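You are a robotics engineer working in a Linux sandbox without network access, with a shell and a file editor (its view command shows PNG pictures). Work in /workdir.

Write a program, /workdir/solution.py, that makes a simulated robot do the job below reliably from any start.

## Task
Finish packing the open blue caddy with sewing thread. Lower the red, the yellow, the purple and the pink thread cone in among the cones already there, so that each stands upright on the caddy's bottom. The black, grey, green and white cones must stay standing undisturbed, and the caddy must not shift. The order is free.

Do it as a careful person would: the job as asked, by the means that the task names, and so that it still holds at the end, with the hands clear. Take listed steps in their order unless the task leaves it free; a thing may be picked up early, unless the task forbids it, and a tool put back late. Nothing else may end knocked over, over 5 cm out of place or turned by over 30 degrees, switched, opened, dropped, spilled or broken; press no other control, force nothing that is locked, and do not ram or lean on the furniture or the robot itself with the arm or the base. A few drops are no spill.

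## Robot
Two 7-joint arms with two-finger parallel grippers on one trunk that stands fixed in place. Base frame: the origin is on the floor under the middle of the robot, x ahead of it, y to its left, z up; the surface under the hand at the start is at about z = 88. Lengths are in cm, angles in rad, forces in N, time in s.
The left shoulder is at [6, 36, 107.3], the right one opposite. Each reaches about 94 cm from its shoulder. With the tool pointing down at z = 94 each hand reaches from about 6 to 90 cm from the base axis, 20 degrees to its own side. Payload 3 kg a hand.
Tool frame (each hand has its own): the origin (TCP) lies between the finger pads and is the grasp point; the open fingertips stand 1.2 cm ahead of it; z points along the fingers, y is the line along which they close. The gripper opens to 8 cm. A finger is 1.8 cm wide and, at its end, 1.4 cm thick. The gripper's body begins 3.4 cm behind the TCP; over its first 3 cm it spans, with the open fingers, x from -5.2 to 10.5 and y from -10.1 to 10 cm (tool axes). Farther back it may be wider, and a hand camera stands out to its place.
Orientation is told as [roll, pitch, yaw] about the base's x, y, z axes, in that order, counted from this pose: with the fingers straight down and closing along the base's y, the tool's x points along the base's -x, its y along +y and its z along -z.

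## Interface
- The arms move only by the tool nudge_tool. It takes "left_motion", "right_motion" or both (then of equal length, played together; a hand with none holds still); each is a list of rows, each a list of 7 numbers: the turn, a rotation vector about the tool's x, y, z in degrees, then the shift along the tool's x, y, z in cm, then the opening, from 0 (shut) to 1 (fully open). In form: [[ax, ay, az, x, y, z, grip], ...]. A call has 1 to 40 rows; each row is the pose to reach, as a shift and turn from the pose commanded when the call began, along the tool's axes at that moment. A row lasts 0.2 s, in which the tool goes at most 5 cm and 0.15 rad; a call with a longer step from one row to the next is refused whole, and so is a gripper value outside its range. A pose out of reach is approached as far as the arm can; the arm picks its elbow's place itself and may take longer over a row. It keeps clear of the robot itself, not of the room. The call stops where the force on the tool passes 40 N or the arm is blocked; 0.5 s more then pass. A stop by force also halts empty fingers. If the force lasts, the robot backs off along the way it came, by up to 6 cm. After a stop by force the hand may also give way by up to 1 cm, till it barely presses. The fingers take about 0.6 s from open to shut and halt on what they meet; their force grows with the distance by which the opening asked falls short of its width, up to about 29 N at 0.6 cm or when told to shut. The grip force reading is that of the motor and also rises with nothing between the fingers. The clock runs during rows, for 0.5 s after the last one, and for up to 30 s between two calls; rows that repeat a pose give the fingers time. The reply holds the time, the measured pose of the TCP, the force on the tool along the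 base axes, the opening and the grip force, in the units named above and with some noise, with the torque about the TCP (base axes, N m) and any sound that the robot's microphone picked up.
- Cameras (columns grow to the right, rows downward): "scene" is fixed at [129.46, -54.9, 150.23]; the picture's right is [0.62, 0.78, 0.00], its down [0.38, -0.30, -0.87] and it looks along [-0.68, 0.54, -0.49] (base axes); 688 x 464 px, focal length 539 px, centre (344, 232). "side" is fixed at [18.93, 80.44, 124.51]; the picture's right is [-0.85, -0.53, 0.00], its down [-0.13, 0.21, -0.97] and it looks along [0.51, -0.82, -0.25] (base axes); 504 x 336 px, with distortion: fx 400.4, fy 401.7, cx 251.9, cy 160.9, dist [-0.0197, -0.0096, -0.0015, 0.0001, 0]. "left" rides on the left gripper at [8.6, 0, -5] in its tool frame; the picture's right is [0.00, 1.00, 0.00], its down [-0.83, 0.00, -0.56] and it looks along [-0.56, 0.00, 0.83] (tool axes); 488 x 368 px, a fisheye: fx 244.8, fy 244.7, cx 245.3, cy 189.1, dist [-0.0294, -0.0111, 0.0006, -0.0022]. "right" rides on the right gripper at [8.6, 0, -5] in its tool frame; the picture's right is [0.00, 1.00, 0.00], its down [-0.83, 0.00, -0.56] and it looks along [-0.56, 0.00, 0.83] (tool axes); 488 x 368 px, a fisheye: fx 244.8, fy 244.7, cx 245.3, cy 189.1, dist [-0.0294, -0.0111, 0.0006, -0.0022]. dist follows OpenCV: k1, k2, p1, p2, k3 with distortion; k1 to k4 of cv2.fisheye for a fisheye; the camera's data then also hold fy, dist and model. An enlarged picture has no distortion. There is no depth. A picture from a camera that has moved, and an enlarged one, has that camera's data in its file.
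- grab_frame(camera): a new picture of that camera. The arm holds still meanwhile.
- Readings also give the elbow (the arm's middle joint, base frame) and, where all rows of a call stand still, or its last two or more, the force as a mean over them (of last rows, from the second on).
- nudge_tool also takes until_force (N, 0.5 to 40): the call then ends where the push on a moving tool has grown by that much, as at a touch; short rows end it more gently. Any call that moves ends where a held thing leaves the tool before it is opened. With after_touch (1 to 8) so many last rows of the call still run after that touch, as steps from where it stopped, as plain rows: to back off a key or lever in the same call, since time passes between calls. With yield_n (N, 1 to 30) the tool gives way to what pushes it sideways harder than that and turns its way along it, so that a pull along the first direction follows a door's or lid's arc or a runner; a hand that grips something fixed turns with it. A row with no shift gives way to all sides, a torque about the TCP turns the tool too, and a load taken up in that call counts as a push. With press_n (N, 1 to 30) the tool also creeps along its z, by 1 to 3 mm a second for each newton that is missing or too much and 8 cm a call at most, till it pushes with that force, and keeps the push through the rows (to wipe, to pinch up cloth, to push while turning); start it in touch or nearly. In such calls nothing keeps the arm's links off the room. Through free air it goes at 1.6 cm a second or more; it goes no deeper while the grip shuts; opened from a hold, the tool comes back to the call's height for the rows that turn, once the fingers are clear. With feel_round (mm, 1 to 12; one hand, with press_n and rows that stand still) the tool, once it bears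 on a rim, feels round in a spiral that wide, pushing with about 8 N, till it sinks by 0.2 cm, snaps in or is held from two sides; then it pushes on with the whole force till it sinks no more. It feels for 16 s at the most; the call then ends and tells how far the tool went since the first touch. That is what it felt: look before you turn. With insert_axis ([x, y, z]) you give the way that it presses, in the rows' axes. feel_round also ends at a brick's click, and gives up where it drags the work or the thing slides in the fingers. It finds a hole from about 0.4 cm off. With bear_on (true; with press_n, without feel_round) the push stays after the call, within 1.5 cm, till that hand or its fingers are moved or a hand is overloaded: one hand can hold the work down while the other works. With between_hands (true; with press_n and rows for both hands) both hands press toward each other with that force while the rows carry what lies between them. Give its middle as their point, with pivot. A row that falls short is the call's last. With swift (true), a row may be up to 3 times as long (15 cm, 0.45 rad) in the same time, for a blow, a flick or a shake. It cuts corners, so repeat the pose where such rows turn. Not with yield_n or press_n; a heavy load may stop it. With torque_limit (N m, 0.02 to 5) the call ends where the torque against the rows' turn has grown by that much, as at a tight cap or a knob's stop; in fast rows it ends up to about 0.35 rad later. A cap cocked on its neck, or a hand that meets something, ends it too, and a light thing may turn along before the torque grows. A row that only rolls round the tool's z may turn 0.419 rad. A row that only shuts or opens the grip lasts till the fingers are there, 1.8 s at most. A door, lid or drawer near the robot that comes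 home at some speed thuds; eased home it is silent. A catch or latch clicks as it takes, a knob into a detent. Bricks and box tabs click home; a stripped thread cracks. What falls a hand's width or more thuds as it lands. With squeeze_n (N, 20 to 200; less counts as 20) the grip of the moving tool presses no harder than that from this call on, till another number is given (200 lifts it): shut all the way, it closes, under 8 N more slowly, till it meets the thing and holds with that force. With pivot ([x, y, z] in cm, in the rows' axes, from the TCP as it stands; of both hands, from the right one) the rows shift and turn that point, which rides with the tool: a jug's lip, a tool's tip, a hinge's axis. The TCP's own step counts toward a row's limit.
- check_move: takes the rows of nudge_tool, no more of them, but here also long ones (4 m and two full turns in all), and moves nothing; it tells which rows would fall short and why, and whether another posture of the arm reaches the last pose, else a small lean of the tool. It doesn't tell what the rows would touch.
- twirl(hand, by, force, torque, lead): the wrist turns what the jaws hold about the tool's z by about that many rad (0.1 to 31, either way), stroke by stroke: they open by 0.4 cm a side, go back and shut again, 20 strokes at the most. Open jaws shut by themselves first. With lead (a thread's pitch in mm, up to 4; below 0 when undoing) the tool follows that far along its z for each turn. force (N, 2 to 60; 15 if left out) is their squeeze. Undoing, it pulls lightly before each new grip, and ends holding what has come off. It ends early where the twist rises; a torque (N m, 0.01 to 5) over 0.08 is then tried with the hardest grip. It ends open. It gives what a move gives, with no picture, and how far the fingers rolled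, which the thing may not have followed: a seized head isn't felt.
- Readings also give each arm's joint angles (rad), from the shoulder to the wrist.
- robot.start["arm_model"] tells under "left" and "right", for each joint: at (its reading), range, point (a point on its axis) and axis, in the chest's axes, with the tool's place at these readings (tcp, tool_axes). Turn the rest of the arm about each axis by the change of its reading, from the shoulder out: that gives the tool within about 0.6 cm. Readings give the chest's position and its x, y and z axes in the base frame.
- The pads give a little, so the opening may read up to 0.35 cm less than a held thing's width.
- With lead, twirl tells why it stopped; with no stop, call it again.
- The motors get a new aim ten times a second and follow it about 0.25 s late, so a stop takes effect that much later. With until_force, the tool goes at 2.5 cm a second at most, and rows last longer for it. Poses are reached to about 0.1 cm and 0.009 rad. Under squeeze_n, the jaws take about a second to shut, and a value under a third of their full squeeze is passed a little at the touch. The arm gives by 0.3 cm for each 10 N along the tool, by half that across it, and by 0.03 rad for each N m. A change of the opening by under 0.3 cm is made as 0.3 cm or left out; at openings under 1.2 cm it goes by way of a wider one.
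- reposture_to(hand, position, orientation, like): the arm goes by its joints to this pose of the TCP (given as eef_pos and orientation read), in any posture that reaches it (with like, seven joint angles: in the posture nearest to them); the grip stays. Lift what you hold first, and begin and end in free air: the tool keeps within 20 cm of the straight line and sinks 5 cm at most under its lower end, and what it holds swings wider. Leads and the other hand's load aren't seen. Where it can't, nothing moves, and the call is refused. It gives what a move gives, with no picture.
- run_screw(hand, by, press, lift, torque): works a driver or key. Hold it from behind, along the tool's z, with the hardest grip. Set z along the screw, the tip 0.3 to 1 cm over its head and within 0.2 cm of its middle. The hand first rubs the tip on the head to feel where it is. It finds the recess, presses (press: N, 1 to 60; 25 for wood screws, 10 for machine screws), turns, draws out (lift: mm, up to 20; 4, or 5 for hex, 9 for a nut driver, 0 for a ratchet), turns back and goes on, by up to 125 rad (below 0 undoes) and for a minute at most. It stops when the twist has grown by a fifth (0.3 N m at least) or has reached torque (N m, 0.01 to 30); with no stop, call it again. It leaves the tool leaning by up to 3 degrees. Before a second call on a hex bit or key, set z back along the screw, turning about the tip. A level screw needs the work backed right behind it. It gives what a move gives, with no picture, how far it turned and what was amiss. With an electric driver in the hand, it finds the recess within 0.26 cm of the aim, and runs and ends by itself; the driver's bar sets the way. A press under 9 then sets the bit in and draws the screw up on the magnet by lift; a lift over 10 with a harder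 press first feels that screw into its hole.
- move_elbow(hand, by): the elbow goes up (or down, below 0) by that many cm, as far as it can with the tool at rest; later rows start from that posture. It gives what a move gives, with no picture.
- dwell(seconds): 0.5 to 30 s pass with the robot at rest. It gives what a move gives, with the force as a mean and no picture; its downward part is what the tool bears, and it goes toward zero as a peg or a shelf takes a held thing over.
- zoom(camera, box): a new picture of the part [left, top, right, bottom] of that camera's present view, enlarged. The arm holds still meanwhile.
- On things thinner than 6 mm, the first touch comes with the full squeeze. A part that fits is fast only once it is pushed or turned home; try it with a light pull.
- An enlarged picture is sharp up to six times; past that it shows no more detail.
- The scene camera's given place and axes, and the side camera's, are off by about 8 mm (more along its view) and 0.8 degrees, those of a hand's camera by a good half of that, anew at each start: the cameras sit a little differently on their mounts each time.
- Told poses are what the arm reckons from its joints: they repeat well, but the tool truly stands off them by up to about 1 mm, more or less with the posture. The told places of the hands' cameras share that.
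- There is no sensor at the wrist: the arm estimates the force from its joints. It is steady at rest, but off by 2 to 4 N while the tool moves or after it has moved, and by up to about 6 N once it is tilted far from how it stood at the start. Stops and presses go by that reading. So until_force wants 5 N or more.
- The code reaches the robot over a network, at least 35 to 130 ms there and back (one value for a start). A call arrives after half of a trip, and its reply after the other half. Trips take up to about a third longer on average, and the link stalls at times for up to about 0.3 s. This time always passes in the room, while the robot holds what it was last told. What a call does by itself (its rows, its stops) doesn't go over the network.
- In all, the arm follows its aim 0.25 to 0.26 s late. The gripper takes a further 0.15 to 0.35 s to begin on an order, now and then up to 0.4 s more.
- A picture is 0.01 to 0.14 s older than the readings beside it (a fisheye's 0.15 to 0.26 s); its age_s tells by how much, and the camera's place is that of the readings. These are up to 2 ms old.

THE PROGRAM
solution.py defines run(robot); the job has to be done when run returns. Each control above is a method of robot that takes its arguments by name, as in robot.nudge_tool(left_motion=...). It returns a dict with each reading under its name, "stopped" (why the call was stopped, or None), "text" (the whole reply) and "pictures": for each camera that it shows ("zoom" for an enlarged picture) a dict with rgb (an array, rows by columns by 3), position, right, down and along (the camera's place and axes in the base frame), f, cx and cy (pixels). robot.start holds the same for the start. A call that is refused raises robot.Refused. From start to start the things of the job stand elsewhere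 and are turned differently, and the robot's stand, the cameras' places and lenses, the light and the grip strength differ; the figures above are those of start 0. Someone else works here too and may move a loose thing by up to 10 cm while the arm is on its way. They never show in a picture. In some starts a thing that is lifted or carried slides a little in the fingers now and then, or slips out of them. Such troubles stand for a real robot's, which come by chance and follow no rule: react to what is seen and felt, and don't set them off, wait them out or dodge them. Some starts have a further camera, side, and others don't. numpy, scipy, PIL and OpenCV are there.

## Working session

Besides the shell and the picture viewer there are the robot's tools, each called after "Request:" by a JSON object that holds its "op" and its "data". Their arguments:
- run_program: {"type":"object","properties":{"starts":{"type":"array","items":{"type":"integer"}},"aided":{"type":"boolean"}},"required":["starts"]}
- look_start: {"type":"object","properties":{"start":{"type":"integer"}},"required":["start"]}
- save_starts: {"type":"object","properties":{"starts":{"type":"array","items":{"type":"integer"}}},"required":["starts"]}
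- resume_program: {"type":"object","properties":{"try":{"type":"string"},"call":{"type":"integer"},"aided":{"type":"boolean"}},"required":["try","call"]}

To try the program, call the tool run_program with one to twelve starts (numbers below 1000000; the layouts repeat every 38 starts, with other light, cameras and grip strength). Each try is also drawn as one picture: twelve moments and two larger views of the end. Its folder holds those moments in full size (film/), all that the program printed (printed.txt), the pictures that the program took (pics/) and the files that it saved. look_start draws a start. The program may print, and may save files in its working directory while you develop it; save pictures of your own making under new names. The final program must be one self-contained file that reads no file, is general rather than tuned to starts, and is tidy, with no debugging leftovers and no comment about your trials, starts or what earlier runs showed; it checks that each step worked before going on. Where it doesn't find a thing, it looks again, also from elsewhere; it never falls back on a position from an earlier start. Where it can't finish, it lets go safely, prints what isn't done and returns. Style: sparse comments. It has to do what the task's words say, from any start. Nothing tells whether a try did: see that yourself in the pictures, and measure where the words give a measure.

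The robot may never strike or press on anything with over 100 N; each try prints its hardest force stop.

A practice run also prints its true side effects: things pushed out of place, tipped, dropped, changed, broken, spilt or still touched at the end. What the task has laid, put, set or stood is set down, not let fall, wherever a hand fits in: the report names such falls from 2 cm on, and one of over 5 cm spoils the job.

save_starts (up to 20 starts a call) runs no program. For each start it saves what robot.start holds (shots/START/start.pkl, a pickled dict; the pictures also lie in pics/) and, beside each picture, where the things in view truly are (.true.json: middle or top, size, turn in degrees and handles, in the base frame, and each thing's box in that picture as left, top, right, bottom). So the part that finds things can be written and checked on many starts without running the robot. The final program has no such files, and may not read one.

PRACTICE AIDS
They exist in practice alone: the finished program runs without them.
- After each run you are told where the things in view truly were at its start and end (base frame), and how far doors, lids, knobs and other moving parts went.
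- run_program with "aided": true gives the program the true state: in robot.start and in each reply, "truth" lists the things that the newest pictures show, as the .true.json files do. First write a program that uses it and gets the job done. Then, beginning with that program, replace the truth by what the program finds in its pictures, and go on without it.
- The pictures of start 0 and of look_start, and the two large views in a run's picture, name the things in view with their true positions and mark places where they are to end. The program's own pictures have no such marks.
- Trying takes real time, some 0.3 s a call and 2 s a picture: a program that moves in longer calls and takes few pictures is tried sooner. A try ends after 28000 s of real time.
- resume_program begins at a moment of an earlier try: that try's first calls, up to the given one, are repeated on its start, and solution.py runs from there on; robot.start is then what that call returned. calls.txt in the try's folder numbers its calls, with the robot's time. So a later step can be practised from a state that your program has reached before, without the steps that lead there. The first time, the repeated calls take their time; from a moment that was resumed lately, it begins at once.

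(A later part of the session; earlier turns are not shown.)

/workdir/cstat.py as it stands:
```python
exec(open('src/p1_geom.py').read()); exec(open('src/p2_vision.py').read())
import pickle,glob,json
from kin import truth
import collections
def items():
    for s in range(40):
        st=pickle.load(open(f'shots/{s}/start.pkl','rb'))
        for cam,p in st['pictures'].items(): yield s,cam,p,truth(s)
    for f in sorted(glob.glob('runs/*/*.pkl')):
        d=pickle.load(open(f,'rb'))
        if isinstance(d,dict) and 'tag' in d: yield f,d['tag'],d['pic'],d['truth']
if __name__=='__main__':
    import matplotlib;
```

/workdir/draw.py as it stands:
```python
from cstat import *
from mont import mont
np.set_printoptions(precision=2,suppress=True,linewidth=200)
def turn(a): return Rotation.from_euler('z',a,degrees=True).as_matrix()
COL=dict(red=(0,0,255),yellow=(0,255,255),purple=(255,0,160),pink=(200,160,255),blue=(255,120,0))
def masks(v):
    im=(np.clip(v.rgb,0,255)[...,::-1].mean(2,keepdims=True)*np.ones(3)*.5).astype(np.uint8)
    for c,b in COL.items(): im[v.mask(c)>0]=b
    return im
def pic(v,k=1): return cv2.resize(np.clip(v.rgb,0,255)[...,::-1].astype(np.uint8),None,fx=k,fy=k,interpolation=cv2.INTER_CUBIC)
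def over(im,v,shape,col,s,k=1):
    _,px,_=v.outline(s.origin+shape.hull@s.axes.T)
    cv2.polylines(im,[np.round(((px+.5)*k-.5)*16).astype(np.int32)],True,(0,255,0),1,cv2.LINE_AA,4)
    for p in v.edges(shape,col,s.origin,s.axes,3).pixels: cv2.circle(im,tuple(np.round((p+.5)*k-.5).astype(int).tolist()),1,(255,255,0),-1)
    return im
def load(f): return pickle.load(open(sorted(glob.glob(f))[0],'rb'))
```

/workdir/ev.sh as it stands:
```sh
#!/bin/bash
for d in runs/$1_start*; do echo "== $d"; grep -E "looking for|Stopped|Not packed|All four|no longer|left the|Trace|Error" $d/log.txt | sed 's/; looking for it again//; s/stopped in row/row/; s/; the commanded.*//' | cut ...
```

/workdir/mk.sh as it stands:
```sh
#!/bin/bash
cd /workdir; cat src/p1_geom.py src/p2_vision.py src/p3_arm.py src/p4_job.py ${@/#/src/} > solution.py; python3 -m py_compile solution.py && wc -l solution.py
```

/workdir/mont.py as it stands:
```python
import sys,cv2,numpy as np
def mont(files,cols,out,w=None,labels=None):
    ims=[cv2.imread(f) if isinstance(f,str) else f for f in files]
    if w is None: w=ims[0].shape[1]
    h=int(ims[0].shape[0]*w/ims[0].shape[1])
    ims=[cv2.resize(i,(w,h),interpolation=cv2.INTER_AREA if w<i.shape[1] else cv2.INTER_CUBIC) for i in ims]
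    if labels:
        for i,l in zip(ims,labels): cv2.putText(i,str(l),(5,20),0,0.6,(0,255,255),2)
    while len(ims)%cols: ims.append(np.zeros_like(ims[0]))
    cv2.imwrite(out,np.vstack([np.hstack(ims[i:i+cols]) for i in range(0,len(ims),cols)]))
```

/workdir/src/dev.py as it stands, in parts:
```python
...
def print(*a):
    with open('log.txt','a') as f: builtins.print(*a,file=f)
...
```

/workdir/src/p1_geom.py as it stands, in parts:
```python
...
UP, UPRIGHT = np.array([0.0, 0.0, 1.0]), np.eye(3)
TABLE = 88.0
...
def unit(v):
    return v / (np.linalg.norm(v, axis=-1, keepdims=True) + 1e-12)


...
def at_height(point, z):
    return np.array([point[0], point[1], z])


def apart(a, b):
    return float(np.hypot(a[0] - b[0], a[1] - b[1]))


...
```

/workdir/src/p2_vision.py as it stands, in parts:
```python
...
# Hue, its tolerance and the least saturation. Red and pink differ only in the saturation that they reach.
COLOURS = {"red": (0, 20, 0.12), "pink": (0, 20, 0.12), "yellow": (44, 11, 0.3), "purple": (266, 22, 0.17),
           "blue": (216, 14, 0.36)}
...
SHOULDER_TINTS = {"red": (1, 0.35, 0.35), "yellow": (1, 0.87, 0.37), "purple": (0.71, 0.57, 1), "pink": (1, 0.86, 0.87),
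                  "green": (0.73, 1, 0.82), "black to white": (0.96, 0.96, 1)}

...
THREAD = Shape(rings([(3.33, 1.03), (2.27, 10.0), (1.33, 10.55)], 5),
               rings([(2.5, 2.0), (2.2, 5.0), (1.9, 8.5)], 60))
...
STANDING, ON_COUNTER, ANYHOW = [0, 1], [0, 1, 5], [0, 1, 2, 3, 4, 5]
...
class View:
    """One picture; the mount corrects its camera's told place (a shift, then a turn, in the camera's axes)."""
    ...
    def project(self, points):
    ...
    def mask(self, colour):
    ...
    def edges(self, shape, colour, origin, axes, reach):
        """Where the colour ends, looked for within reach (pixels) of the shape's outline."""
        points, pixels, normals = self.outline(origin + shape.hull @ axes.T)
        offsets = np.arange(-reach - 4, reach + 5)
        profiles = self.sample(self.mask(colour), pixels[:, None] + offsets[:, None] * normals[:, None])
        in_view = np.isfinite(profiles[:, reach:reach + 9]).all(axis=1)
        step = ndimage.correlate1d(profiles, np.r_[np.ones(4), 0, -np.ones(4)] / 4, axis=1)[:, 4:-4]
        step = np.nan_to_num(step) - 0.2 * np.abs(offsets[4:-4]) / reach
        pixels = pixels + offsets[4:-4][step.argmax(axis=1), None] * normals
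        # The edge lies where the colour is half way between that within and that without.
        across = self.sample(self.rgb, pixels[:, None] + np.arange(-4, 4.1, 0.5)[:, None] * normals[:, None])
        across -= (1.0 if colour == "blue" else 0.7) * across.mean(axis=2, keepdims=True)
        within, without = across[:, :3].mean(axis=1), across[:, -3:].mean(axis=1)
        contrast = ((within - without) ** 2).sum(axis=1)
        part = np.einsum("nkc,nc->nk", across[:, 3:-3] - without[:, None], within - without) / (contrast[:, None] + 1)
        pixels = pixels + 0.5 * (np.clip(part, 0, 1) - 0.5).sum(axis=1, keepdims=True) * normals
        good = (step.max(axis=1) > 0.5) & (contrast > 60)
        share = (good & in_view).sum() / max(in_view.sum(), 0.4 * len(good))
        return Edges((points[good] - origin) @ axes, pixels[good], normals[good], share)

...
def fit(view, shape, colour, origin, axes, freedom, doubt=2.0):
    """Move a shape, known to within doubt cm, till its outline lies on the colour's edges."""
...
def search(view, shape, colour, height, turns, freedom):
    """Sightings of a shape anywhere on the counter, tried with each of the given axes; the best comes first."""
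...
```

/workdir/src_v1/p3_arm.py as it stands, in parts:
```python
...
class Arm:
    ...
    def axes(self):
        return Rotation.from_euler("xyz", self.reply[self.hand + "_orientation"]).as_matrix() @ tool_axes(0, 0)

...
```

```bash
cd /workdir && for s in 60 61; do echo == $s; grep -E -B16 "put back" runs/011_start$s/log.txt | grep -vE "look|fit" | head -0; grep -E "PLAN|STOP|stopped|INSPECT|put back|HANG" runs/011_start$s/log.txt | sed 's/stopped in row/STOP/; s/(.* hand): the force.*//; s/array//g; s/black to white/bw/g' | cut -c1-260; done; echo == 55; grep -B12 -A14 "left the tool" runs/011_start55/log.txt | cut -c1-200
```

```text
== 60
   INSPECT True [('bw', ([74.5, -7.6])), ('bw', ([61.45, -7.61])), ('green', ([61.45, 13.54])), ('bw', ([74.65, 13.55]))]
PLAN left yellow [90.22 34.23 88.  ] [73.82  2.98 88.4 ] score0.71 lean15 depth2.4 (-1, 8.0, -36, 6.6)
   HANG [-0.    0.   -9.07] 1.4
   HANG [ 0.    0.   -9.45] 0.4
  94.2 l tcp[73.76  2.98 97.95] err1.10 y-36 l15 op4.83 f[1.6, -0.8, -0.2] rel[ 0.34 -0.18 -3.75] cone[74.1, 2.8, 94.2] tilt1 STOP 12 
   INSPECT True [('bw', ([74.5, -7.6])), ('yellow', ([73.9 ,  2.75])), ('bw', ([61.45, -7.61])), ('green', ([61.45, 13.54])), ('bw', ([74.65, 13.55]))]
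PLAN right purple [ 58.76 -19.03  88.  ] [67.94 -2.78 88.4 ] score0.94 lean0 depth2.4 (33, 8.0, 13, 6.6)
   HANG [-0.   -0.   -9.63] 0.8
   HANG [-0.    0.   -9.62] 0.7
  149.0 r tcp[67.92 -2.83 98.23] err1.21 y13 l-0 op4.79 f[-2.0, -3.1, -0.2] rel[-0.22 -0.07 -4.03] cone[67.7, -2.9, 94.2] tilt0 STOP 11 
   INSPECT True [('bw', ([74.5, -7.6])), ('yellow', ([73.9,  2.9])), ('green', ([61.45, 13.39])), ('bw', ([61.45, -7.46])), ('purple', ([67.6 , -2.95])), ('bw', ([74.5 , 13.55]))]
PLAN right pink [ 68.94 -24.99  88.  ] [62.17  3.16 88.4 ] score0.79 lean0 depth2.4 (10, 8.0, 20, 6.6)
   HANG [-0.1   0.   -9.94] 10.8
   HANG [-0.13  0.05 -9.75] 9.0
   HANG [-0.03  0.01 -8.96] 1.0
  202.2 r tcp[ 69.26 -25.01  97.17] err1.22 y10 l-0 op4.94 f[-1.5, 1.0, -1.1] rel[-0.26  0.01 -3.37] cone[69.0, -25.0, 93.8] tilt1 STOP 12 
pink: the cone had to be put back; looking for it again
PLAN right pink [ 68.75 -25.09  88.  ] [62.17  3.16 88.4 ] score0.79 lean0 depth2.4 (10, 8.0, 20, 6.6)
  236.2 r tcp[ 69.14 -24.91 105.55] err5.95 y10 l0 op0.15 f[0.1, 0.4, -2.0] rel[ -0.14  -0.09 -11.85] cone[69.0, -25.0, 93.7] tilt0 STOP 7 (right hand): the held thing left the tool; the commanded pose is now the
PLAN right pink [ 68.96 -24.92  88.  ] [62.17  3.16 88.4 ] score0.79 lean0 depth2.4 (10, 8.0, 20, 6.6)
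   HANG [-0.    0.   -8.95] 1.0
   HANG [-0.02 -0.01 -9.78] 12.1
   HANG [-0.   -0.   -8.61] 0.5
   HANG [-0.    0.   -8.97] 1.1
  296.5 r tcp[ 69.08 -24.85  97.14] err1.17 y10 l0 op4.98 f[-2.8, -0.9, 0.1] rel[-0.18 -0.05 -3.34] cone[68.9, -24.9, 93.8] tilt0 STOP 11 
pink: the cone had to be put back; looking for it again
PLAN right pink [ 68.92 -24.86  88.  ] [62.17  3.16 88.4 ] score0.79 lean0 depth2.4 (10, 8.0, 20, 6.6)
   HANG [-0.    0.   -8.94] 1.3
   HANG [-0.07  0.01 -9.5 ] 10.0
   HANG [-0.1   0.02 -9.68] 12.0
   HANG [-0.    0.   -9.67] 8.4
  355.1 r tcp[ 69.09 -24.72  97.07] err0.40 y10 l0 op4.98 f[-2.6, -1.9, -0.9] rel[-0.19  0.02 -3.27] cone[68.9, -24.7, 93.8] tilt0 STOP 15 
pink: the cone had to be put back; looking for it again
PLAN right pink [ 68.9  -24.81  88.  ] [62.17  3.16 88.4 ] score0.79 lean0 depth2.4 (10, 8.0, 20, 6.6)
   HANG [-0.    0.   -9.53] 0.5
   HANG [-0.05 -0.01 -9.9 ] 3.1
  405.6 r tcp[62.17  3.19 98.63] err1.33 y20 l0 op4.67 f[-2.3, -3.0, -0.6] rel[-0.17 -0.09 -4.43] cone[62.0, 3.1, 94.2] tilt0 STOP 11 
   INSPECT True [('bw', ([74.5, -7.6])), ('yellow', ([73.9,  2.9])), ('pink', ([61.9 ,  3.04])), ('green', ([61.45, 13.39])), ('bw', ([61.45, -7.61])), ('purple', ([67.6 , -2.95])), ('bw', ([74.5 , 13.55]))]
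PLAN left red [54.46 30.3  88.  ] [68.02  8.65 88.4 ] score0.83 lean0 depth2.4 (-7, 8.0, -24, 6.6)
   HANG [-0.    0.   -8.99] 1.6
   HANG [ 0.    0.   -8.98] 1.8
  460.5 l tcp[68.07  8.6  97.52] err1.15 y-24 l0 op4.98 f[-0.5, -2.3, -0.5] rel[ 0.23 -0.1  -3.32] cone[68.3, 8.5, 94.2] tilt0 STOP 12 
   INSPECT True [('bw', ([74.5, -7.6])), ('yellow', ([73.9 ,  2.75])), ('pink', ([61.9 ,  3.04])), ('green', ([61.45, 13.54])), ('bw', ([61.45, -7.61])), ('purple', ([67.6 , -2.95])), ('bw', ([74.5, 13.4])), ('red', ([68.2,  8.6]))]
== 61
   INSPECT True [('bw', ([ 81.47, -19.84])), ('green', ([68.45,  1.18])), ('bw', ([ 68.42, -19.82])), ('bw', ([81.5 ,  1.16]))]
PLAN left red [70.18 17.23 88.  ] [74.97 -3.64 88.4 ] score0.85 lean5 depth2.4 (-31, 8.0, 0, 6.6)
   HANG [-0.01  0.02 -8.83] 1.2
   HANG [-0.    0.   -8.77] 1.6
  91.9 l tcp[75.01 -3.61 97.55] err1.38 y0 l5 op4.9 f[0.9, -1.1, 0.3] rel[-0.21 -0.09 -3.35] cone[74.8, -3.7, 94.2] tilt1 STOP 10 
   INSPECT True [('bw', ([ 81.47, -19.84])), ('bw', ([ 68.42, -19.82])), ('green', ([68.45,  1.33])), ('bw', ([81.5 ,  1.31])), ('red', ([74.74, -3.48]))]
PLAN right pink [ 87.2  -40.17  88.  ] [80.76 -9.08 88.4 ] score0.57 lean10 depth2.4 (-3, 8.0, 0, 6.6)
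   HANG [-0.11  0.07 -9.1 ] 2.0
   HANG [-0.1   0.06 -9.07] 1.3
  152.2 r tcp[80.9  -9.12 97.56] err1.09 y-0 l10 op4.98 f[1.2, 2.4, 0.9] rel[-0.1   0.02 -3.36] cone[80.8, -9.1, 94.2] tilt1 STOP 12 
   INSPECT True [('bw', ([ 81.47, -19.84])), ('pink', ([80.73, -9.04])), ('green', ([68.45,  1.18])), ('bw', ([ 68.42, -19.82])), ('bw', ([81.5 ,  1.16])), ('red', ([74.89, -3.78]))]
PLAN left yellow [70.48 27.04 88.  ] [69.09 -9.45 88.4 ] score0.80 lean0 depth2.4 (-8, 8.0, -21, 6.6)
   HANG [-0.04  0.11 -8.93] 0.6
   HANG [-0.03  0.14 -8.91] 0.5
  210.6 l tcp[69.19 -9.57 97.56] err1.26 y-21 l0 op4.94 f[0.1, 0.0, 1.8] rel[-0.29  0.17 -3.36] cone[68.9, -9.4, 94.2] tilt0 STOP 11 
   INSPECT True [('bw', ([ 81.47, -19.84])), ('pink', ([80.73, -9.04])), ('yellow', ([69.03, -8.57])), ('bw', ([ 68.42, -19.82])), ('green', ([68.45,  1.18])), ('red', ([74.74, -3.48])), ('bw', ([81.5 ,  1.16]))]
PLAN right purple [ 56.39 -16.2   88.  ] [ 74.82 -14.73  88.4 ] score0.85 lean0 depth2.4 (21, 8.0, 92, 6.6)
   HANG [-0.    0.   -8.99] 1.5
   HANG [-0.   -0.   -9.68] 7.5
   HANG [-0.   -0.   -9.67] 7.4
   HANG [-0.    0.   -8.96] 1.6
  273.9 r tcp[ 56.33 -16.16  97.12] err1.16 y21 l-0 op4.86 f[-0.7, 0.3, 2.2] rel[ 0.07 -0.04 -3.32] cone[56.4, -16.2, 93.8] tilt1 STOP 11 
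purple: the cone had to be put back; looking for it again
PLAN right purple [ 56.29 -16.18  88.  ] [ 74.82 -14.73  88.4 ] score0.85 lean0 depth2.4 (22, 8.0, 92, 6.6)
   HANG [-0.    0.   -8.97] 1.7
   HANG [-0.   -0.   -9.82] 8.3
   HANG [-0.   -0.   -9.75] 7.5
   HANG [-0.    0.   -9.04] 1.6
  331.6 r tcp[ 56.22 -16.21  97.13] err1.09 y21 l-0 op4.9 f[-0.6, 0.2, 2.6] rel[-0.02  0.01 -3.33] cone[56.2, -16.2, 93.8] tilt0 STOP 11 
purple: the cone had to be put back; looking for it again
PLAN right purple [ 56.15 -16.21  88.  ] [ 74.82 -14.73  88.4 ] score0.85 lean0 depth2.4 (22, 8.0, 92, 6.6)
   HANG [-0.    0.   -9.06] 1.6
   HANG [-0.   -0.   -9.63] 6.2
  383.5 r tcp[ 74.86 -14.68  97.56] err0.53 y92 l0 op4.9 f[-1.3, 0.6, 1.0] rel[ 0.04 -0.02 -3.36] cone[74.9, -14.7, 94.2] tilt1 STOP 16 
   INSPECT True [('bw', ([ 81.47, -19.84])), ('yellow', ([69.18, -8.57])), ('pink', ([80.73, -9.04])), ('green', ([68.6 ,  1.18])), ('bw', ([ 68.42, -19.82])), ('purple', ([ 74.87, -14.58])), ('bw', ([81.5 ,  1.16])), ('red', ([74.89, -3.63]))]
== 55
   look 12 grasp_transfer
   fit grasp pink [ 82.69 -45.82  88.  ] moved0.04 m0.81
  71.7 r tcp[ 82.61 -45.81  97.17] err0.11 y-7 l10 op8.01 f[-0.9, 0.6, 0.4] rel[ 0.09 -0.09 -3.47] cone[82.7, -45.9, 93.7] tilt0 
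   look 13 grasp_transfer
   fit grasp pink [ 82.69 -45.83  88.  ] moved0.01 m0.78
  73.3 r tcp[ 82.62 -45.82  97.17] err0.10 y-7 l10 op8.01 f[-0.8, 0.5, 0.3] rel[ 0.08 -0.08 -3.47] cone[82.7, -45.9, 93.7] tilt0 
  75.0 r tcp[ 82.68 -45.82  97.08] err0.04 y-7 l10 op4.97 f[-0.8, 0.7, 1.4] rel[ 0.02  0.02 -3.28] cone[82.7, -45.8, 93.8] tilt0 
  78.2 r tcp[ 82.7  -45.86 111.49] err0.05 y-7 l10 op4.97 f[-1.4, 0.5, -1.7] rel[ 0.   -0.04 -3.29] cone[82.7, -45.9, 108.2] tilt0 
   look 14 hang_g
   fit hang pink [ 82.71 -45.81 102.55] moved0.05 m0.88
   HANG [-0.    0.   -8.94] 1.3
  79.8 r tcp[ 82.7  -45.87 111.49] err0.04 y-7 l10 op4.97 f[-1.4, 0.5, -1.7] rel[ 0.   -0.03 -3.29] cone[82.7, -45.9, 108.2] tilt0 
  81.3 r tcp[ 82.33 -37.45 111.46] err33.73 y1 l10 op2.76 f[-0.6, -1.7, -0.5] rel[  0.17  -3.85 -17.76] cone[82.5, -41.3, 93.7] tilt0 stopped in row 5 (right hand): the held thing left the tool; the c
  82.8 r tcp[ 82.33 -37.44 111.47] err0.01 y1 l10 op5.75 f[-0.8, -1.5, -0.6] rel[  0.17  -3.86 -17.77] cone[82.5, -41.3, 93.7] tilt0 
pink: the cone slipped out; looking for it again
  86.1 r tcp[ 82.33 -37.45 111.47] err0.01 y1 l10 op8.01 f[-0.9, -1.5, -0.7] rel[  0.17  -3.85 -17.77] cone[82.5, -41.3, 93.7] tilt0 
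  89.9 r tcp[ 79.96 -36.77 113.44] err0.02 y82 l-10 op8.01 f[-1.3, 0.9, -0.3] rel[  2.54  -4.53 -19.74] cone[82.5, -41.3, 93.7] tilt0 
  93.7 r tcp[ 77.54 -36.05 115.44] err0.08 y164 l-30 op8.01 f[-0.7, 2.3, -0.7] rel[  4.96  -5.25 -21.74] cone[82.5, -41.3, 93.7] tilt0 
   look 15 look_at_trace
  97.2 r tcp[ 70.06  -4.01 115.35] err0.03 y190 l-30 op8.01 f[-1.7, 2.3, 0.6] rel[ -1.56  -9.59 -21.25] cone[68.5, -13.6, 94.1] tilt0 
   look 16 look_at_look_into_caddy
   fit contents blue [74.96 -3.11 88.  ] moved0.03 m0.94
   INSPECT True [('black to white', array([ 81.44, -13.67])), ('green', array([68.37,  7.47])), ('black to white', array([ 68.39, -13.68])), ('black to white', array([81.42,  7.48]))]
  99.6 r tcp[ 72.35  -2.48 113.8 ] err0.04 y165 l-25 op8.01 f[-2.0, 0.9, 1.0] rel[ -3.85   9.88 -19.7 ] cone[68.5, 7.4, 94.1] tilt0 
   look 17 look_at_look_into_caddy
   fit contents blue [74.93 -3.12 88.  ] moved0.01 m0.95
   INSPECT True [('black to white', array([ 81.44, -13.67])), ('black to white', array([ 68.39, -13.68])), ('green', array([68.37,  7.47])), ('black to white', array([81.42,  7.48]))]
```

```bash
cd /workdir && grep -A8 "210.6 l" runs/011_start61/log.txt | cut -c1-170; cat > t6.py <<'E'
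import re,glob,numpy as np
# cone movement between touch-down and after the rise
for f in sorted(glob.glob('runs/01*/log.txt')):
    L=[l for l in open(f) if re.match(r'\s+\d+\.\d [lr] tcp',l)]
    for i,l in enumerate(L[:-3]):
        if 'force on the tool changed' in l and 'cone[' in l:
            g=lambda l,k:np.array([float(x) for x in re.search(k+r'\[([^\]]*)\]',l).group(1).replace(',',' ').split()])
            op=lambda l:float(re.search(r' op([\d.]+)',l).group(1))
            if op(L[i+1])>op(l)+.3:
                c=[g(x,'cone') for x in L[i:i+3]]
                d1=np.linalg.norm((c[1]-c[0])[:2]); d2=np.linalg.norm((c[2]-c[1])[:2])
                if d1>.25 or d2>.2: print(f[5:16],l[:100].strip(),g(l,'rel'),op(L[i+1]),f'{d1:.2f} {d2:.2f}')
E
python3 t6.py; grep -E "look .*hang|HANG" runs/011_start60/log.txt | paste - - | cut -c1-100
```

```text
  210.6 l tcp[69.19 -9.57 97.56] err1.26 y-21 l0 op4.94 f[0.1, 0.0, 1.8] rel[-0.29  0.17 -3.36] cone[68.9, -9.4, 94.2] tilt0 stopped in row 11 (left hand): the force on t
  211.8 l tcp[69.19 -9.56 97.55] err0.01 y-21 l0 op6.65 f[0.3, 0.7, 1.1] rel[-0.09  0.96 -3.35] cone[69.1, -8.6, 94.2] tilt0 
  215.1 l tcp[ 67.32  -8.24 111.53] err0.04 y-21 l0 op6.65 f[1.2, -0.9, -1.8] rel[  1.78  -0.36 -17.43] cone[69.1, -8.6, 94.1] tilt0 
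  216.1 l tcp[ 67.31  -8.25 111.52] err0.03 y-21 l0 op8.02 f[1.2, -0.9, -2.0] rel[  1.79  -0.35 -17.42] cone[69.1, -8.6, 94.1] tilt0 
  219.8 l tcp[ 65.92  -6.05 113.39] err0.09 y-109 l-15 op8.02 f[-1.9, -0.5, 1.0] rel[  3.18  -2.55 -19.29] cone[69.1, -8.6, 94.1] tilt0 
  223.7 l tcp[ 70.24  -7.75 115.42] err0.07 y-198 l-30 op8.02 f[-0.7, -1.9, 0.6] rel[ -1.14  -0.85 -21.32] cone[69.1, -8.6, 94.1] tilt0 
   look 30 look_at_look_into_caddy
   fit contents blue [74.98 -9.2  88.  ] moved0.07 m0.96
   INSPECT True [('black to white', array([ 81.47, -19.84])), ('pink', array([80.73, -9.04])), ('yellow', array([69.03, -8.57])), ('black to white', array([ 68.42, -19.82
010_start45 118.9 l tcp[88.37  2.79 97.53] err1.25 y-2 l40 op4.67 f[-0.5, -1.7, 2.4] rel[ 1.33  0.11 -3.23] co [ 1.33  0.11 -3.23] 6.55 0.30 0.00
011_start52 291.3 l tcp[83.79  3.69 98.02] err1.53 y-172 l-20 op4.81 f[0.6, 1.3, 4.0] rel[ 0.01  0.21 -3.62] c [ 0.01  0.21 -3.62] 6.62 0.61 0.00
011_start55 163.2 r tcp[80.73 -3.01 97.77] err1.37 y34 l10 op4.94 f[-1.2, 1.1, -0.3] rel[ 0.07 -0.09 -3.47] co [ 0.07 -0.09 -3.47] 6.63 0.36 0.00
011_start56 309.8 r tcp[ 74.71 -22.16  97.89] err1.27 y86 l0 op4.85 f[0.6, 0.8, 0.2] rel[ 0.29 -0.04 -3.49] co [ 0.29 -0.04 -3.49] 6.55 0.51 0.00
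011_start61 210.6 l tcp[69.19 -9.57 97.56] err1.26 y-21 l0 op4.94 f[0.1, 0.0, 1.8] rel[-0.29  0.17 -3.36] cone [-0.29  0.17 -3.36] 6.65 0.82 0.00
011_start63 234.8 r tcp[83.3  -8.06 98.4 ] err1.36 y10 l15 op4.7 f[1.7, 1.5, -1.0] rel[-0.1   0.26 -4.1 ] cone [-0.1   0.26 -4.1 ] 6.62 0.30 0.00
   look 14 hang_g	   HANG [-0.    0.   -9.07] 1.4
   look 15 hang_g	   HANG [ 0.    0.   -9.45] 0.4
   look 21 hang_g	   HANG [-0.   -0.   -9.63] 0.8
   look 22 hang_g	   HANG [-0.    0.   -9.62] 0.7
   look 28 hang_g	   HANG [-0.1   0.   -9.94] 10.8
   look 29 hang_g	   HANG [-0.13  0.05 -9.75] 9.0
   look 30 hang_g	   HANG [-0.03  0.01 -8.96] 1.0
   look 41 hang_g	   HANG [-0.    0.   -8.95] 1.0
   look 42 hang_g	   HANG [-0.02 -0.01 -9.78] 12.1
   look 43 hang_g	   HANG [-0.   -0.   -8.61] 0.5
   look 44 hang_g	   HANG [-0.    0.   -8.97] 1.1
   look 50 hang_g	   HANG [-0.    0.   -8.94] 1.3
   look 51 hang_g	   HANG [-0.07  0.01 -9.5 ] 10.0
   look 52 hang_g	   HANG [-0.1   0.02 -9.68] 12.0
   look 53 hang_g	   HANG [-0.    0.   -9.67] 8.4
   look 59 hang_g	   HANG [-0.    0.   -9.53] 0.5
   look 60 hang_g	   HANG [-0.05 -0.01 -9.9 ] 3.1
   look 66 hang_g	   HANG [-0.    0.   -8.99] 1.6
   look 67 hang_g	   HANG [ 0.    0.   -8.98] 1.8
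```

```bash
cd /workdir && cat > t7.py <<'E'
from draw import *
ims=[]
for f,c in [('runs/011_start60/028*','pink'),('runs/011_start60/042*','pink'),('runs/011_start60/030*','pink'),('runs/011_start61/033*','purple')]:
    if c=='purple': f=sorted(glob.glob('runs/011_start61/*hang*'))[7]
    d=load(f); v=View(d['pic'],d['mount'])
    s=fit(v,THREAD,c,d['point']-9.1*UP,UPRIGHT,ANYHOW[:5],1.5)
    t=min([t for t in d['truth'] if t['name']=='thread cone'],key=lambda t:np.linalg.norm(t['centre']-d['point']))
    print(s.match,s.origin-d['point'],t,d['opening'])
    m=pic(v); m[v.mask(c)==0]//=3
    ims+=[over(pic(v),v,THREAD,c,s),m]
d=load('runs/011_start55/015*'); v=View(d['pic'],d['mount']); m=pic(v); m[v.mask('pink')==0]//=3
print([(s.origin,s.match) for s in search(v,THREAD,'pink',TABLE,[UPRIGHT],STANDING)])
ims+=[pic(v),m]
mont(ims,4,'v/a.png')
E
python3 t7.py
```

```text
0.5666666666666667 [ 0.45  0.06 -9.94] {'name': 'thread cone', 'centre': [69.0, -25.1, 108.1], 'size': [6.0, 6.0, 11.5], 'yaw': -71.0, 'tilt': 1, 'foot_top_z': [102.3, 113.9]} 4.94
0.5416666666666666 [ 0.65  0.01 -9.78] {'name': 'thread cone', 'centre': [62.0, 3.1, 108.2], 'size': [6.0, 6.0, 11.5], 'yaw': -61.0, 'tilt': 0, 'foot_top_z': [102.4, 113.9]} 4.98
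0.725 [-0.16  0.05 -8.96] {'name': 'thread cone', 'centre': [68.9, -25.1, 108.6], 'size': [6.0, 6.0, 11.5], 'yaw': -71.0, 'tilt': 0, 'foot_top_z': [102.8, 114.3]} 4.94
0.7250000000000001 [-0.11  0.35 -9.68] {'name': 'thread cone', 'centre': [74.9, -14.7, 108.1], 'size': [6.0, 6.0, 11.5], 'yaw': -52.0, 'tilt': 1, 'foot_top_z': [102.4, 113.9]} 4.86
[(array([ 82.84, -42.97,  88.  ]), 0.24430199430199429)]
```

View /workdir/v/a.png

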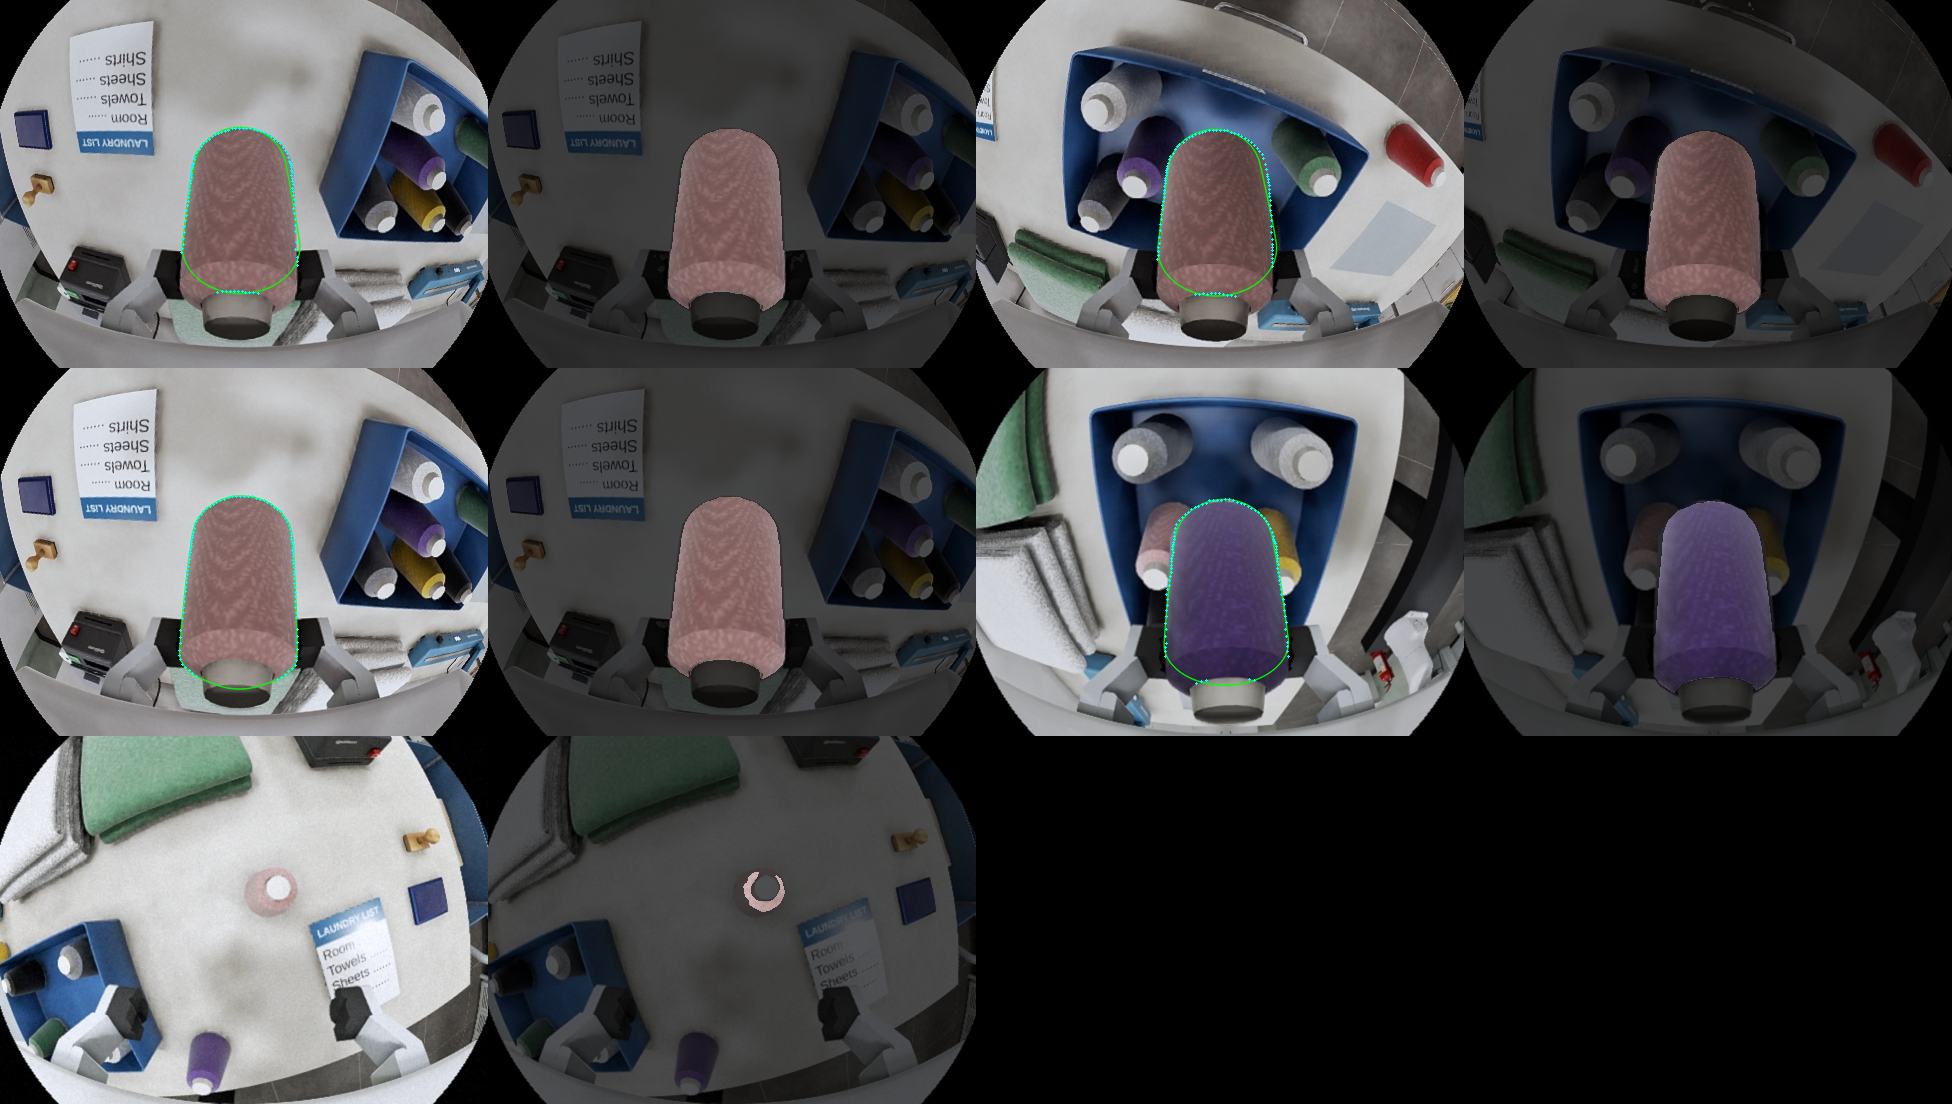

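```bash
cd /workdir && python3 - <<'E'
def sub(f,a,b):
    s=open(f).read(); assert s.count(a)==1,(f,a,s.count(a)); open(f,'w').write(s.replace(a,b))
v='src/p2_vision.py'
sub(v,'''        step = ndimage.correlate1d(''','''        if shape is THREAD:
            to_core = origin + 11.0 * axes[:, 2] - self.position
            in_view &= np.linalg.norm(np.cross(unit(points - self.position), to_core), axis=1) > 1.7
        step = ndimage.correlate1d(''')
sub(v,'''        good = (step.max(axis=1) > 0.5) & (contrast > 60)
        share = (good & in_view).sum() /''','''        good = in_view & (step.max(axis=1) > 0.5) & (contrast > 60)
        share = good.sum() /''')
E
cat > t8.py <<'E'
from draw import *
import re,sys
R=[]
for run in sorted(glob.glob('runs/009*')+glob.glob('runs/01*')):
    plan=None;n=0
    for l in open(run+'/log.txt'):
        if l.startswith('PLAN'):
            plan=l.split()[2]; m=re.search(r'depth([\d.]+)',l); depth=float(m.group(1)) if m else 0; lean=l.split('lean')[1].split()[0]
        m=re.match(r'\s+look (\d+) hang',l)
        if m:
            n+=1
            if '53' in run and n>6: break
            d=load(f'{run}/{int(m.group(1)):03d}*'); v=View(d['pic'],d['mount'])
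            t=min([t for t in d['truth'] if t['name']=='thread cone'],key=lambda t:np.linalg.norm(t['centre']-d['point']+3.4*UP))
            s=fit(v,THREAD,plan,d['point']-(11.5-depth)*UP,UPRIGHT,ANYHOW[:5],float(sys.argv[1]))
            e=s.origin+5.75*s.axes[:,2]-t['centre']; tilt=np.degrees(np.arccos(s.axes[2,2]))
            R.append([*e,tilt-t['tilt'],s.match,*(t['centre']-d['point']+(5.75-depth)*UP)])
            if abs(tilt-t['tilt'])>2.5 or np.linalg.norm(e[:2])>.4 or abs(e[2]-.1)>.4 or s.match<.7: print(run[5:],m.group(1),plan,lean,e,f'tilt {tilt:.1f}/{t["tilt"]} m{s.match:.2f}',t['centre']-d['point'],d['opening'])
R=np.array(R); print(len(R),'mean',R.mean(0),'std',R.std(0),'max',abs(R).max(0),sep='\n')
E
python3 t8.py 1.5 & python3 t8.py 1.0 > o2.txt; wait; echo; cat o2.txt
```

```text
011_start60 60 pink 0 [-0.19 -0.04  0.34] tilt 3.1/0 m0.93 [-0.15 -0.05 -4.49] 4.67
011_start60 66 red 0 [-0.4   0.1   0.08] tilt 1.7/0 m0.98 [ 0.34 -0.08 -3.33] 4.98
180
mean
[-0.1   0.03  0.16  0.66  0.97  0.05 -0.01 -0.03]
std
[0.13 0.11 0.09 0.62 0.04 0.21 0.12 0.15]
max
[0.4  0.3  0.4  3.07 1.   1.36 0.47 1.14]

011_start60 60 pink 0 [-0.16 -0.02  0.32] tilt 2.8/0 m0.94 [-0.15 -0.05 -4.49] 4.67
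011_start60 66 red 0 [-0.4   0.1   0.08] tilt 1.7/0 m0.98 [ 0.34 -0.08 -3.33] 4.98
180
mean
[-0.09  0.03  0.16  0.65  0.97  0.05 -0.01 -0.03]
std
[0.13 0.11 0.09 0.62 0.04 0.21 0.12 0.15]
max
[0.4  0.3  0.4  2.82 1.   1.36 0.47 1.14]
```

```bash
cd /workdir && cat > t9.py <<'E'
from draw import *
import sys,collections
COLOURS['pink']=(float(sys.argv[1]),float(sys.argv[2]),float(sys.argv[3]))
R=collections.defaultdict(list); false=0
for f in sorted(glob.glob('runs/01*/*.pkl')):
    if '53' in f.split('/')[1] and int(f.split('/')[2][:3])>20: continue
    if not any(k in f for k in ('survey','trace','views','grasp')): continue
    d=pickle.load(open(f,'rb'))
    T=[t for t in d['truth'] if t['name']=='thread cone']
    if 'grasp' in f:
        import re
        L=open('/'.join(f.split('/')[:2])+'/log.txt').read()
        m=re.search(r'look %d grasp\S*\n\s+fit grasp (\w+)'%int(f.split('/')[2][:3]),L)
        if m.group(1)!='pink': continue
        t=min(T,key=lambda t:apart(t['centre'],d['point']))
        if apart(t['centre'],d['point'])>1: continue
        v=View(d['pic'],d['mount'])
        s=fit(v,THREAD,'pink',at_height(t['centre'],TABLE)+[.2,.2,0],UPRIGHT,STANDING,1.5)
        R['grasp'].append([s.match,apart(s.origin,t['centre'])]); continue
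    if len(T)!=8 or T[3]['centre'][2]>94: continue
    v=View(d['pic'],d['mount']); c=np.array(T[3]['centre']); dist=np.linalg.norm(c-v.position)
    S=search(v,THREAD,'pink',TABLE,[UPRIGHT],STANDING)
    ok=[s for s in S if apart(s.origin,c)<3]
    bad=[s for s in S if apart(s.origin,c)>=3 and s.match>.6]
    for s in bad: print('FALSE',f,s.origin,s.match)
    R['near' if dist<40 else 'mid' if dist<60 else 'far'].append([ok[0].match if ok else 0,apart(ok[0].origin,c) if ok and ok[0].match>.6 else np.nan])
print(sys.argv[1:])
for k,r in sorted(R.items()):
    r=np.array(r); print(k,len(r),'found',np.mean(r[:,0]>.6).round(2),'match',np.percentile(r[:,0],[0,5,25,50]),'err',np.nanpercentile(r[:,1],[50,90,100]))
E
export OMP_NUM_THREADS=1 OPENBLAS_NUM_THREADS=1; (python3 t9.py 0 20 0.12; python3 t9.py -3 24 0.08)> o1.txt & (python3 t9.py -3 24 0.10; python3 t9.py -3 24 0.065) > o2.txt; wait; cat o1.txt o2.txt
```

```text
FALSE runs/010_start46/001_survey_g.pkl [ 90.08 -52.56  88.  ] 0.8679245283018868
FALSE runs/010_start46/001_survey_g.pkl [ 90.08 -52.57  88.  ] 0.8679245283018868
FALSE runs/010_start48/001_survey_g.pkl [ 86.33 -40.55  88.  ] 0.6981132075471698
FALSE runs/011_start52/001_survey_g.pkl [ 90.98 -42.36  88.  ] 0.8679245283018868
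FALSE runs/011_start54/004_look_at_survey.pkl [ 85.32 -52.7   88.  ] 0.6265060240963854
FALSE runs/011_start54/006_look_at_survey.pkl [ 85.9  -51.26  88.  ] 0.6506024096385542
FALSE runs/011_start55/001_survey_g.pkl [ 81.36 -41.21  88.  ] 0.9433962264150944
FALSE runs/011_start55/001_survey_g.pkl [ 81.36 -41.21  88.  ] 0.9433962264150944
FALSE runs/011_start59/001_survey_g.pkl [ 85.27 -45.42  88.  ] 0.7735849056603773
FALSE runs/011_start59/001_survey_g.pkl [ 85.27 -45.42  88.  ] 0.7735849056603773
FALSE runs/011_start60/001_survey_g.pkl [ 70.9  -33.39  88.  ] 0.6952380952380952
FALSE runs/011_start60/001_survey_g.pkl [ 70.92 -33.39  88.  ] 0.6857142857142857
FALSE runs/011_start61/001_survey_g.pkl [ 92.1  -47.47  88.  ] 0.7263413915094339
FALSE runs/011_start62/009_look_at_survey.pkl [ 76.64 -35.54  88.  ] 0.7238095238095238
['0', '20', '0.12']
far 39 found 0.41 match [0.   0.   0.   0.15] err [1.55 2.48 2.91]
grasp 112 found 1.0 match [0.71 0.86 0.93 0.97] err [0.12 0.21 0.29]
mid 92 found 0.76 match [0.   0.   0.73 0.94] err [0.7  1.53 2.5 ]
near 49 found 0.59 match [0.   0.   0.   0.73] err [0.17 0.97 2.26]
FALSE runs/010_start41/009_look_at_survey.pkl [ 96.82 -35.34  88.  ] 0.6095238095238096
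FALSE runs/010_start41/009_look_at_survey.pkl [ 96.83 -35.37  88.  ] 0.6095238095238096
FALSE runs/010_start48/001_survey_g.pkl [ 86.32 -40.49  88.  ] 0.7358490566037735
FALSE runs/010_start48/009_look_at_survey.pkl [ 83.68 -35.72  88.  ] 0.6095238095238096
FALSE runs/011_start52/001_survey_g.pkl [ 90.96 -42.26  88.  ] 0.8867924528301887
FALSE runs/011_start52/001_survey_g.pkl [ 90.98 -42.3   88.  ] 0.8867924528301887
FALSE runs/011_start52/001_survey_g.pkl [ 90.95 -42.24  88.  ] 0.8867924528301887
FALSE runs/011_start54/004_look_at_survey.pkl [ 85.33 -52.76  88.  ] 0.6265060240963856
FALSE runs/011_start55/001_survey_g.pkl [ 81.2  -41.26  88.  ] 0.9905660377358491
FALSE runs/011_start55/001_survey_g.pkl [ 81.21 -41.26  88.  ] 0.9905660377358491
FALSE runs/011_start57/001_survey_g.pkl [ 83.06 -38.97  88.  ] 0.6037735849056604
FALSE runs/011_start59/001_survey_g.pkl [ 85.21 -45.23  88.  ] 0.820754716981132
FALSE runs/011_start59/001_survey_g.pkl [ 85.2  -45.23  88.  ] 0.820754716981132
FALSE runs/011_start61/001_survey_g.pkl [ 91.99 -47.23  88.  ] 0.7924528301886793
FALSE runs/011_start62/009_look_at_survey.pkl [ 76.63 -35.4   88.  ] 0.7238095238095239
FALSE runs/011_start62/009_look_at_survey.pkl [ 76.84 -35.84  88.  ] 0.6190476190476191
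['-3', '24', '0.08']
far 39 found 0.38 match [0.   0.   0.   0.26] err [1.33 2.54 2.88]
grasp 112 found 1.0 match [0.65 0.76 0.92 0.98] err [0.13 0.22 0.29]
mid 92 found 0.76 match [0.   0.   0.73 1.  ] err [0.74 1.53 2.47]
near 49 found 0.67 match [0.  0.  0.  0.9] err [0.19 0.97 2.21]
FALSE runs/010_start48/001_survey_g.pkl [ 86.35 -40.58  88.  ] 0.7169811320754716
FALSE runs/011_start52/001_survey_g.pkl [ 90.92 -42.26  88.  ] 0.8773584905660378
FALSE runs/011_start52/001_survey_g.pkl [ 90.93 -42.28  88.  ] 0.8773584905660378
FALSE runs/011_start52/001_survey_g.pkl [ 90.93 -42.26  88.  ] 0.8773584905660378
FALSE runs/011_start52/006_look_at_survey.pkl [ 94.89 -47.57  88.  ] 0.6304347826086957
FALSE runs/011_start54/004_look_at_survey.pkl [ 85.33 -52.73  88.  ] 0.6385542168674699
FALSE runs/011_start55/001_survey_g.pkl [ 81.26 -41.23  88.  ] 0.9528301886792453
FALSE runs/011_start55/001_survey_g.pkl [ 81.26 -41.23  88.  ] 0.9528301886792453
FALSE runs/011_start59/001_survey_g.pkl [ 85.26 -45.38  88.  ] 0.8113207547169812
FALSE runs/011_start59/001_survey_g.pkl [ 85.27 -45.39  88.  ] 0.8113207547169812
FALSE runs/011_start60/001_survey_g.pkl [ 70.92 -33.33  88.  ] 0.7142857142857143
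FALSE runs/011_start60/001_survey_g.pkl [ 70.91 -33.31  88.  ] 0.7142857142857143
FALSE runs/011_start61/001_survey_g.pkl [ 92.   -47.25  88.  ] 0.753910659571037
FALSE runs/011_start62/009_look_at_survey.pkl [ 76.62 -35.4   88.  ] 0.7238095238095239
['-3', '24', '0.10']
far 39 found 0.44 match [0.   0.   0.   0.16] err [1.57 2.42 2.91]
grasp 112 found 1.0 match [0.66 0.8  0.94 0.98] err [0.12 0.21 0.29]
mid 92 found 0.76 match [0.   0.   0.72 0.98] err [0.75 1.54 2.46]
near 49 found 0.63 match [0.   0.   0.   0.85] err [0.17 0.94 2.25]
FALSE runs/010_start41/009_look_at_survey.pkl [ 96.86 -35.36  88.  ] 0.6190476190476191
FALSE runs/010_start41/009_look_at_survey.pkl [ 96.87 -35.37  88.  ] 0.6190476190476191
FALSE runs/010_start48/001_survey_g.pkl [ 86.31 -40.47  88.  ] 0.7452830188679246
FALSE runs/010_start48/009_look_at_survey.pkl [ 83.64 -35.63  88.  ] 0.6190476190476191
FALSE runs/011_start41/008_look_at_survey.pkl [ 95.23 -37.63  88.  ] 0.638095238095238
FALSE runs/011_start52/001_survey_g.pkl [ 90.92 -42.15  88.  ] 0.8867924528301887
FALSE runs/011_start52/001_survey_g.pkl [ 90.92 -42.15  88.  ] 0.8867924528301887
FALSE runs/011_start52/001_survey_g.pkl [ 90.91 -42.15  88.  ] 0.8867924528301887
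FALSE runs/011_start52/006_look_at_survey.pkl [ 94.59 -47.24  88.  ] 0.6344086021505376
FALSE runs/011_start54/004_look_at_survey.pkl [ 85.29 -51.93  88.  ] 0.6436781609195402
FALSE runs/011_start54/006_look_at_survey.pkl [ 85.91 -51.25  88.  ] 0.6626506024096386
FALSE runs/011_start55/001_survey_g.pkl [ 81.21 -41.24  88.  ] 0.9905660377358491
FALSE runs/011_start55/001_survey_g.pkl [ 81.21 -41.24  88.  ] 0.9905660377358491
FALSE runs/011_start57/001_survey_g.pkl [ 83.03 -39.    88.  ] 0.6132075471698113
FALSE runs/011_start59/001_survey_g.pkl [ 85.21 -45.21  88.  ] 0.8396226415094339
FALSE runs/011_start59/001_survey_g.pkl [ 85.21 -45.21  88.  ] 0.8396226415094339
FALSE runs/011_start61/001_survey_g.pkl [ 91.99 -47.23  88.  ] 0.8113207547169812
FALSE runs/011_start61/001_survey_g.pkl [ 91.98 -47.23  88.  ] 0.8113207547169812
FALSE runs/011_start62/009_look_at_survey.pkl [ 76.62 -35.37  88.  ] 0.7238095238095239
FALSE runs/011_start62/009_look_at_survey.pkl [ 76.82 -35.79  88.  ] 0.6190476190476191
['-3', '24', '0.065']
far 39 found 0.38 match [0. 0. 0. 0.] err [1.33 2.17 2.75]
grasp 112 found 1.0 match [0.63 0.72 0.91 0.98] err [0.13 0.22 0.29]
mid 92 found 0.75 match [0.   0.   0.66 1.  ] err [0.75 1.52 2.46]
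near 49 found 0.67 match [0.   0.   0.   0.92] err [0.19 0.98 2.27]
```

```bash
cd /workdir && sed -i 's/"pink": (0, 20, 0.12)/"pink": (357, 24, 0.1)/' src/p2_vision.py && cat > t10.py <<'E'
from draw import *
ims=[]
for f in sorted(glob.glob('runs/01*/*.pkl')):
    if '53' in f.split('/')[1] and int(f.split('/')[2][:3])>20: continue
    if not any(k in f for k in ('survey','trace','views')): continue
    d=pickle.load(open(f,'rb'))
    T=[t for t in d['truth'] if t['name']=='thread cone']
    if len(T)!=8 or T[3]['centre'][2]>94: continue
    v=View(d['pic'],d['mount']); c=np.array(T[3]['centre']); dist=np.linalg.norm(c-v.position)
    if dist>50: continue
    S=search(v,THREAD,'pink',TABLE,[UPRIGHT],STANDING)
    ok=[s for s in S if apart(s.origin,c)<4]
    if ok and ok[0].match>.6: continue
    p=v.project(c).round().astype(int)+70
    m=pic(v); m[v.mask('pink')==0]//=3
    cr=lambda im:np.pad(im,((70,200),(70,200),(0,0)))[max(p[1]-60,0):max(p[1]-60,0)+120,max(p[0]-60,0):max(p[0]-60,0)+120]
    im=np.vstack([cr(pic(v)),cr(m)]); cv2.putText(im,f'{ok[0].match if ok else -1:.2f}',(3,15),0,.5,(0,255,255)); ims.append(im)
print(len(ims)); mont(ims,12,'v/a.png')
E
python3 t10.py
```

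```text
31
```

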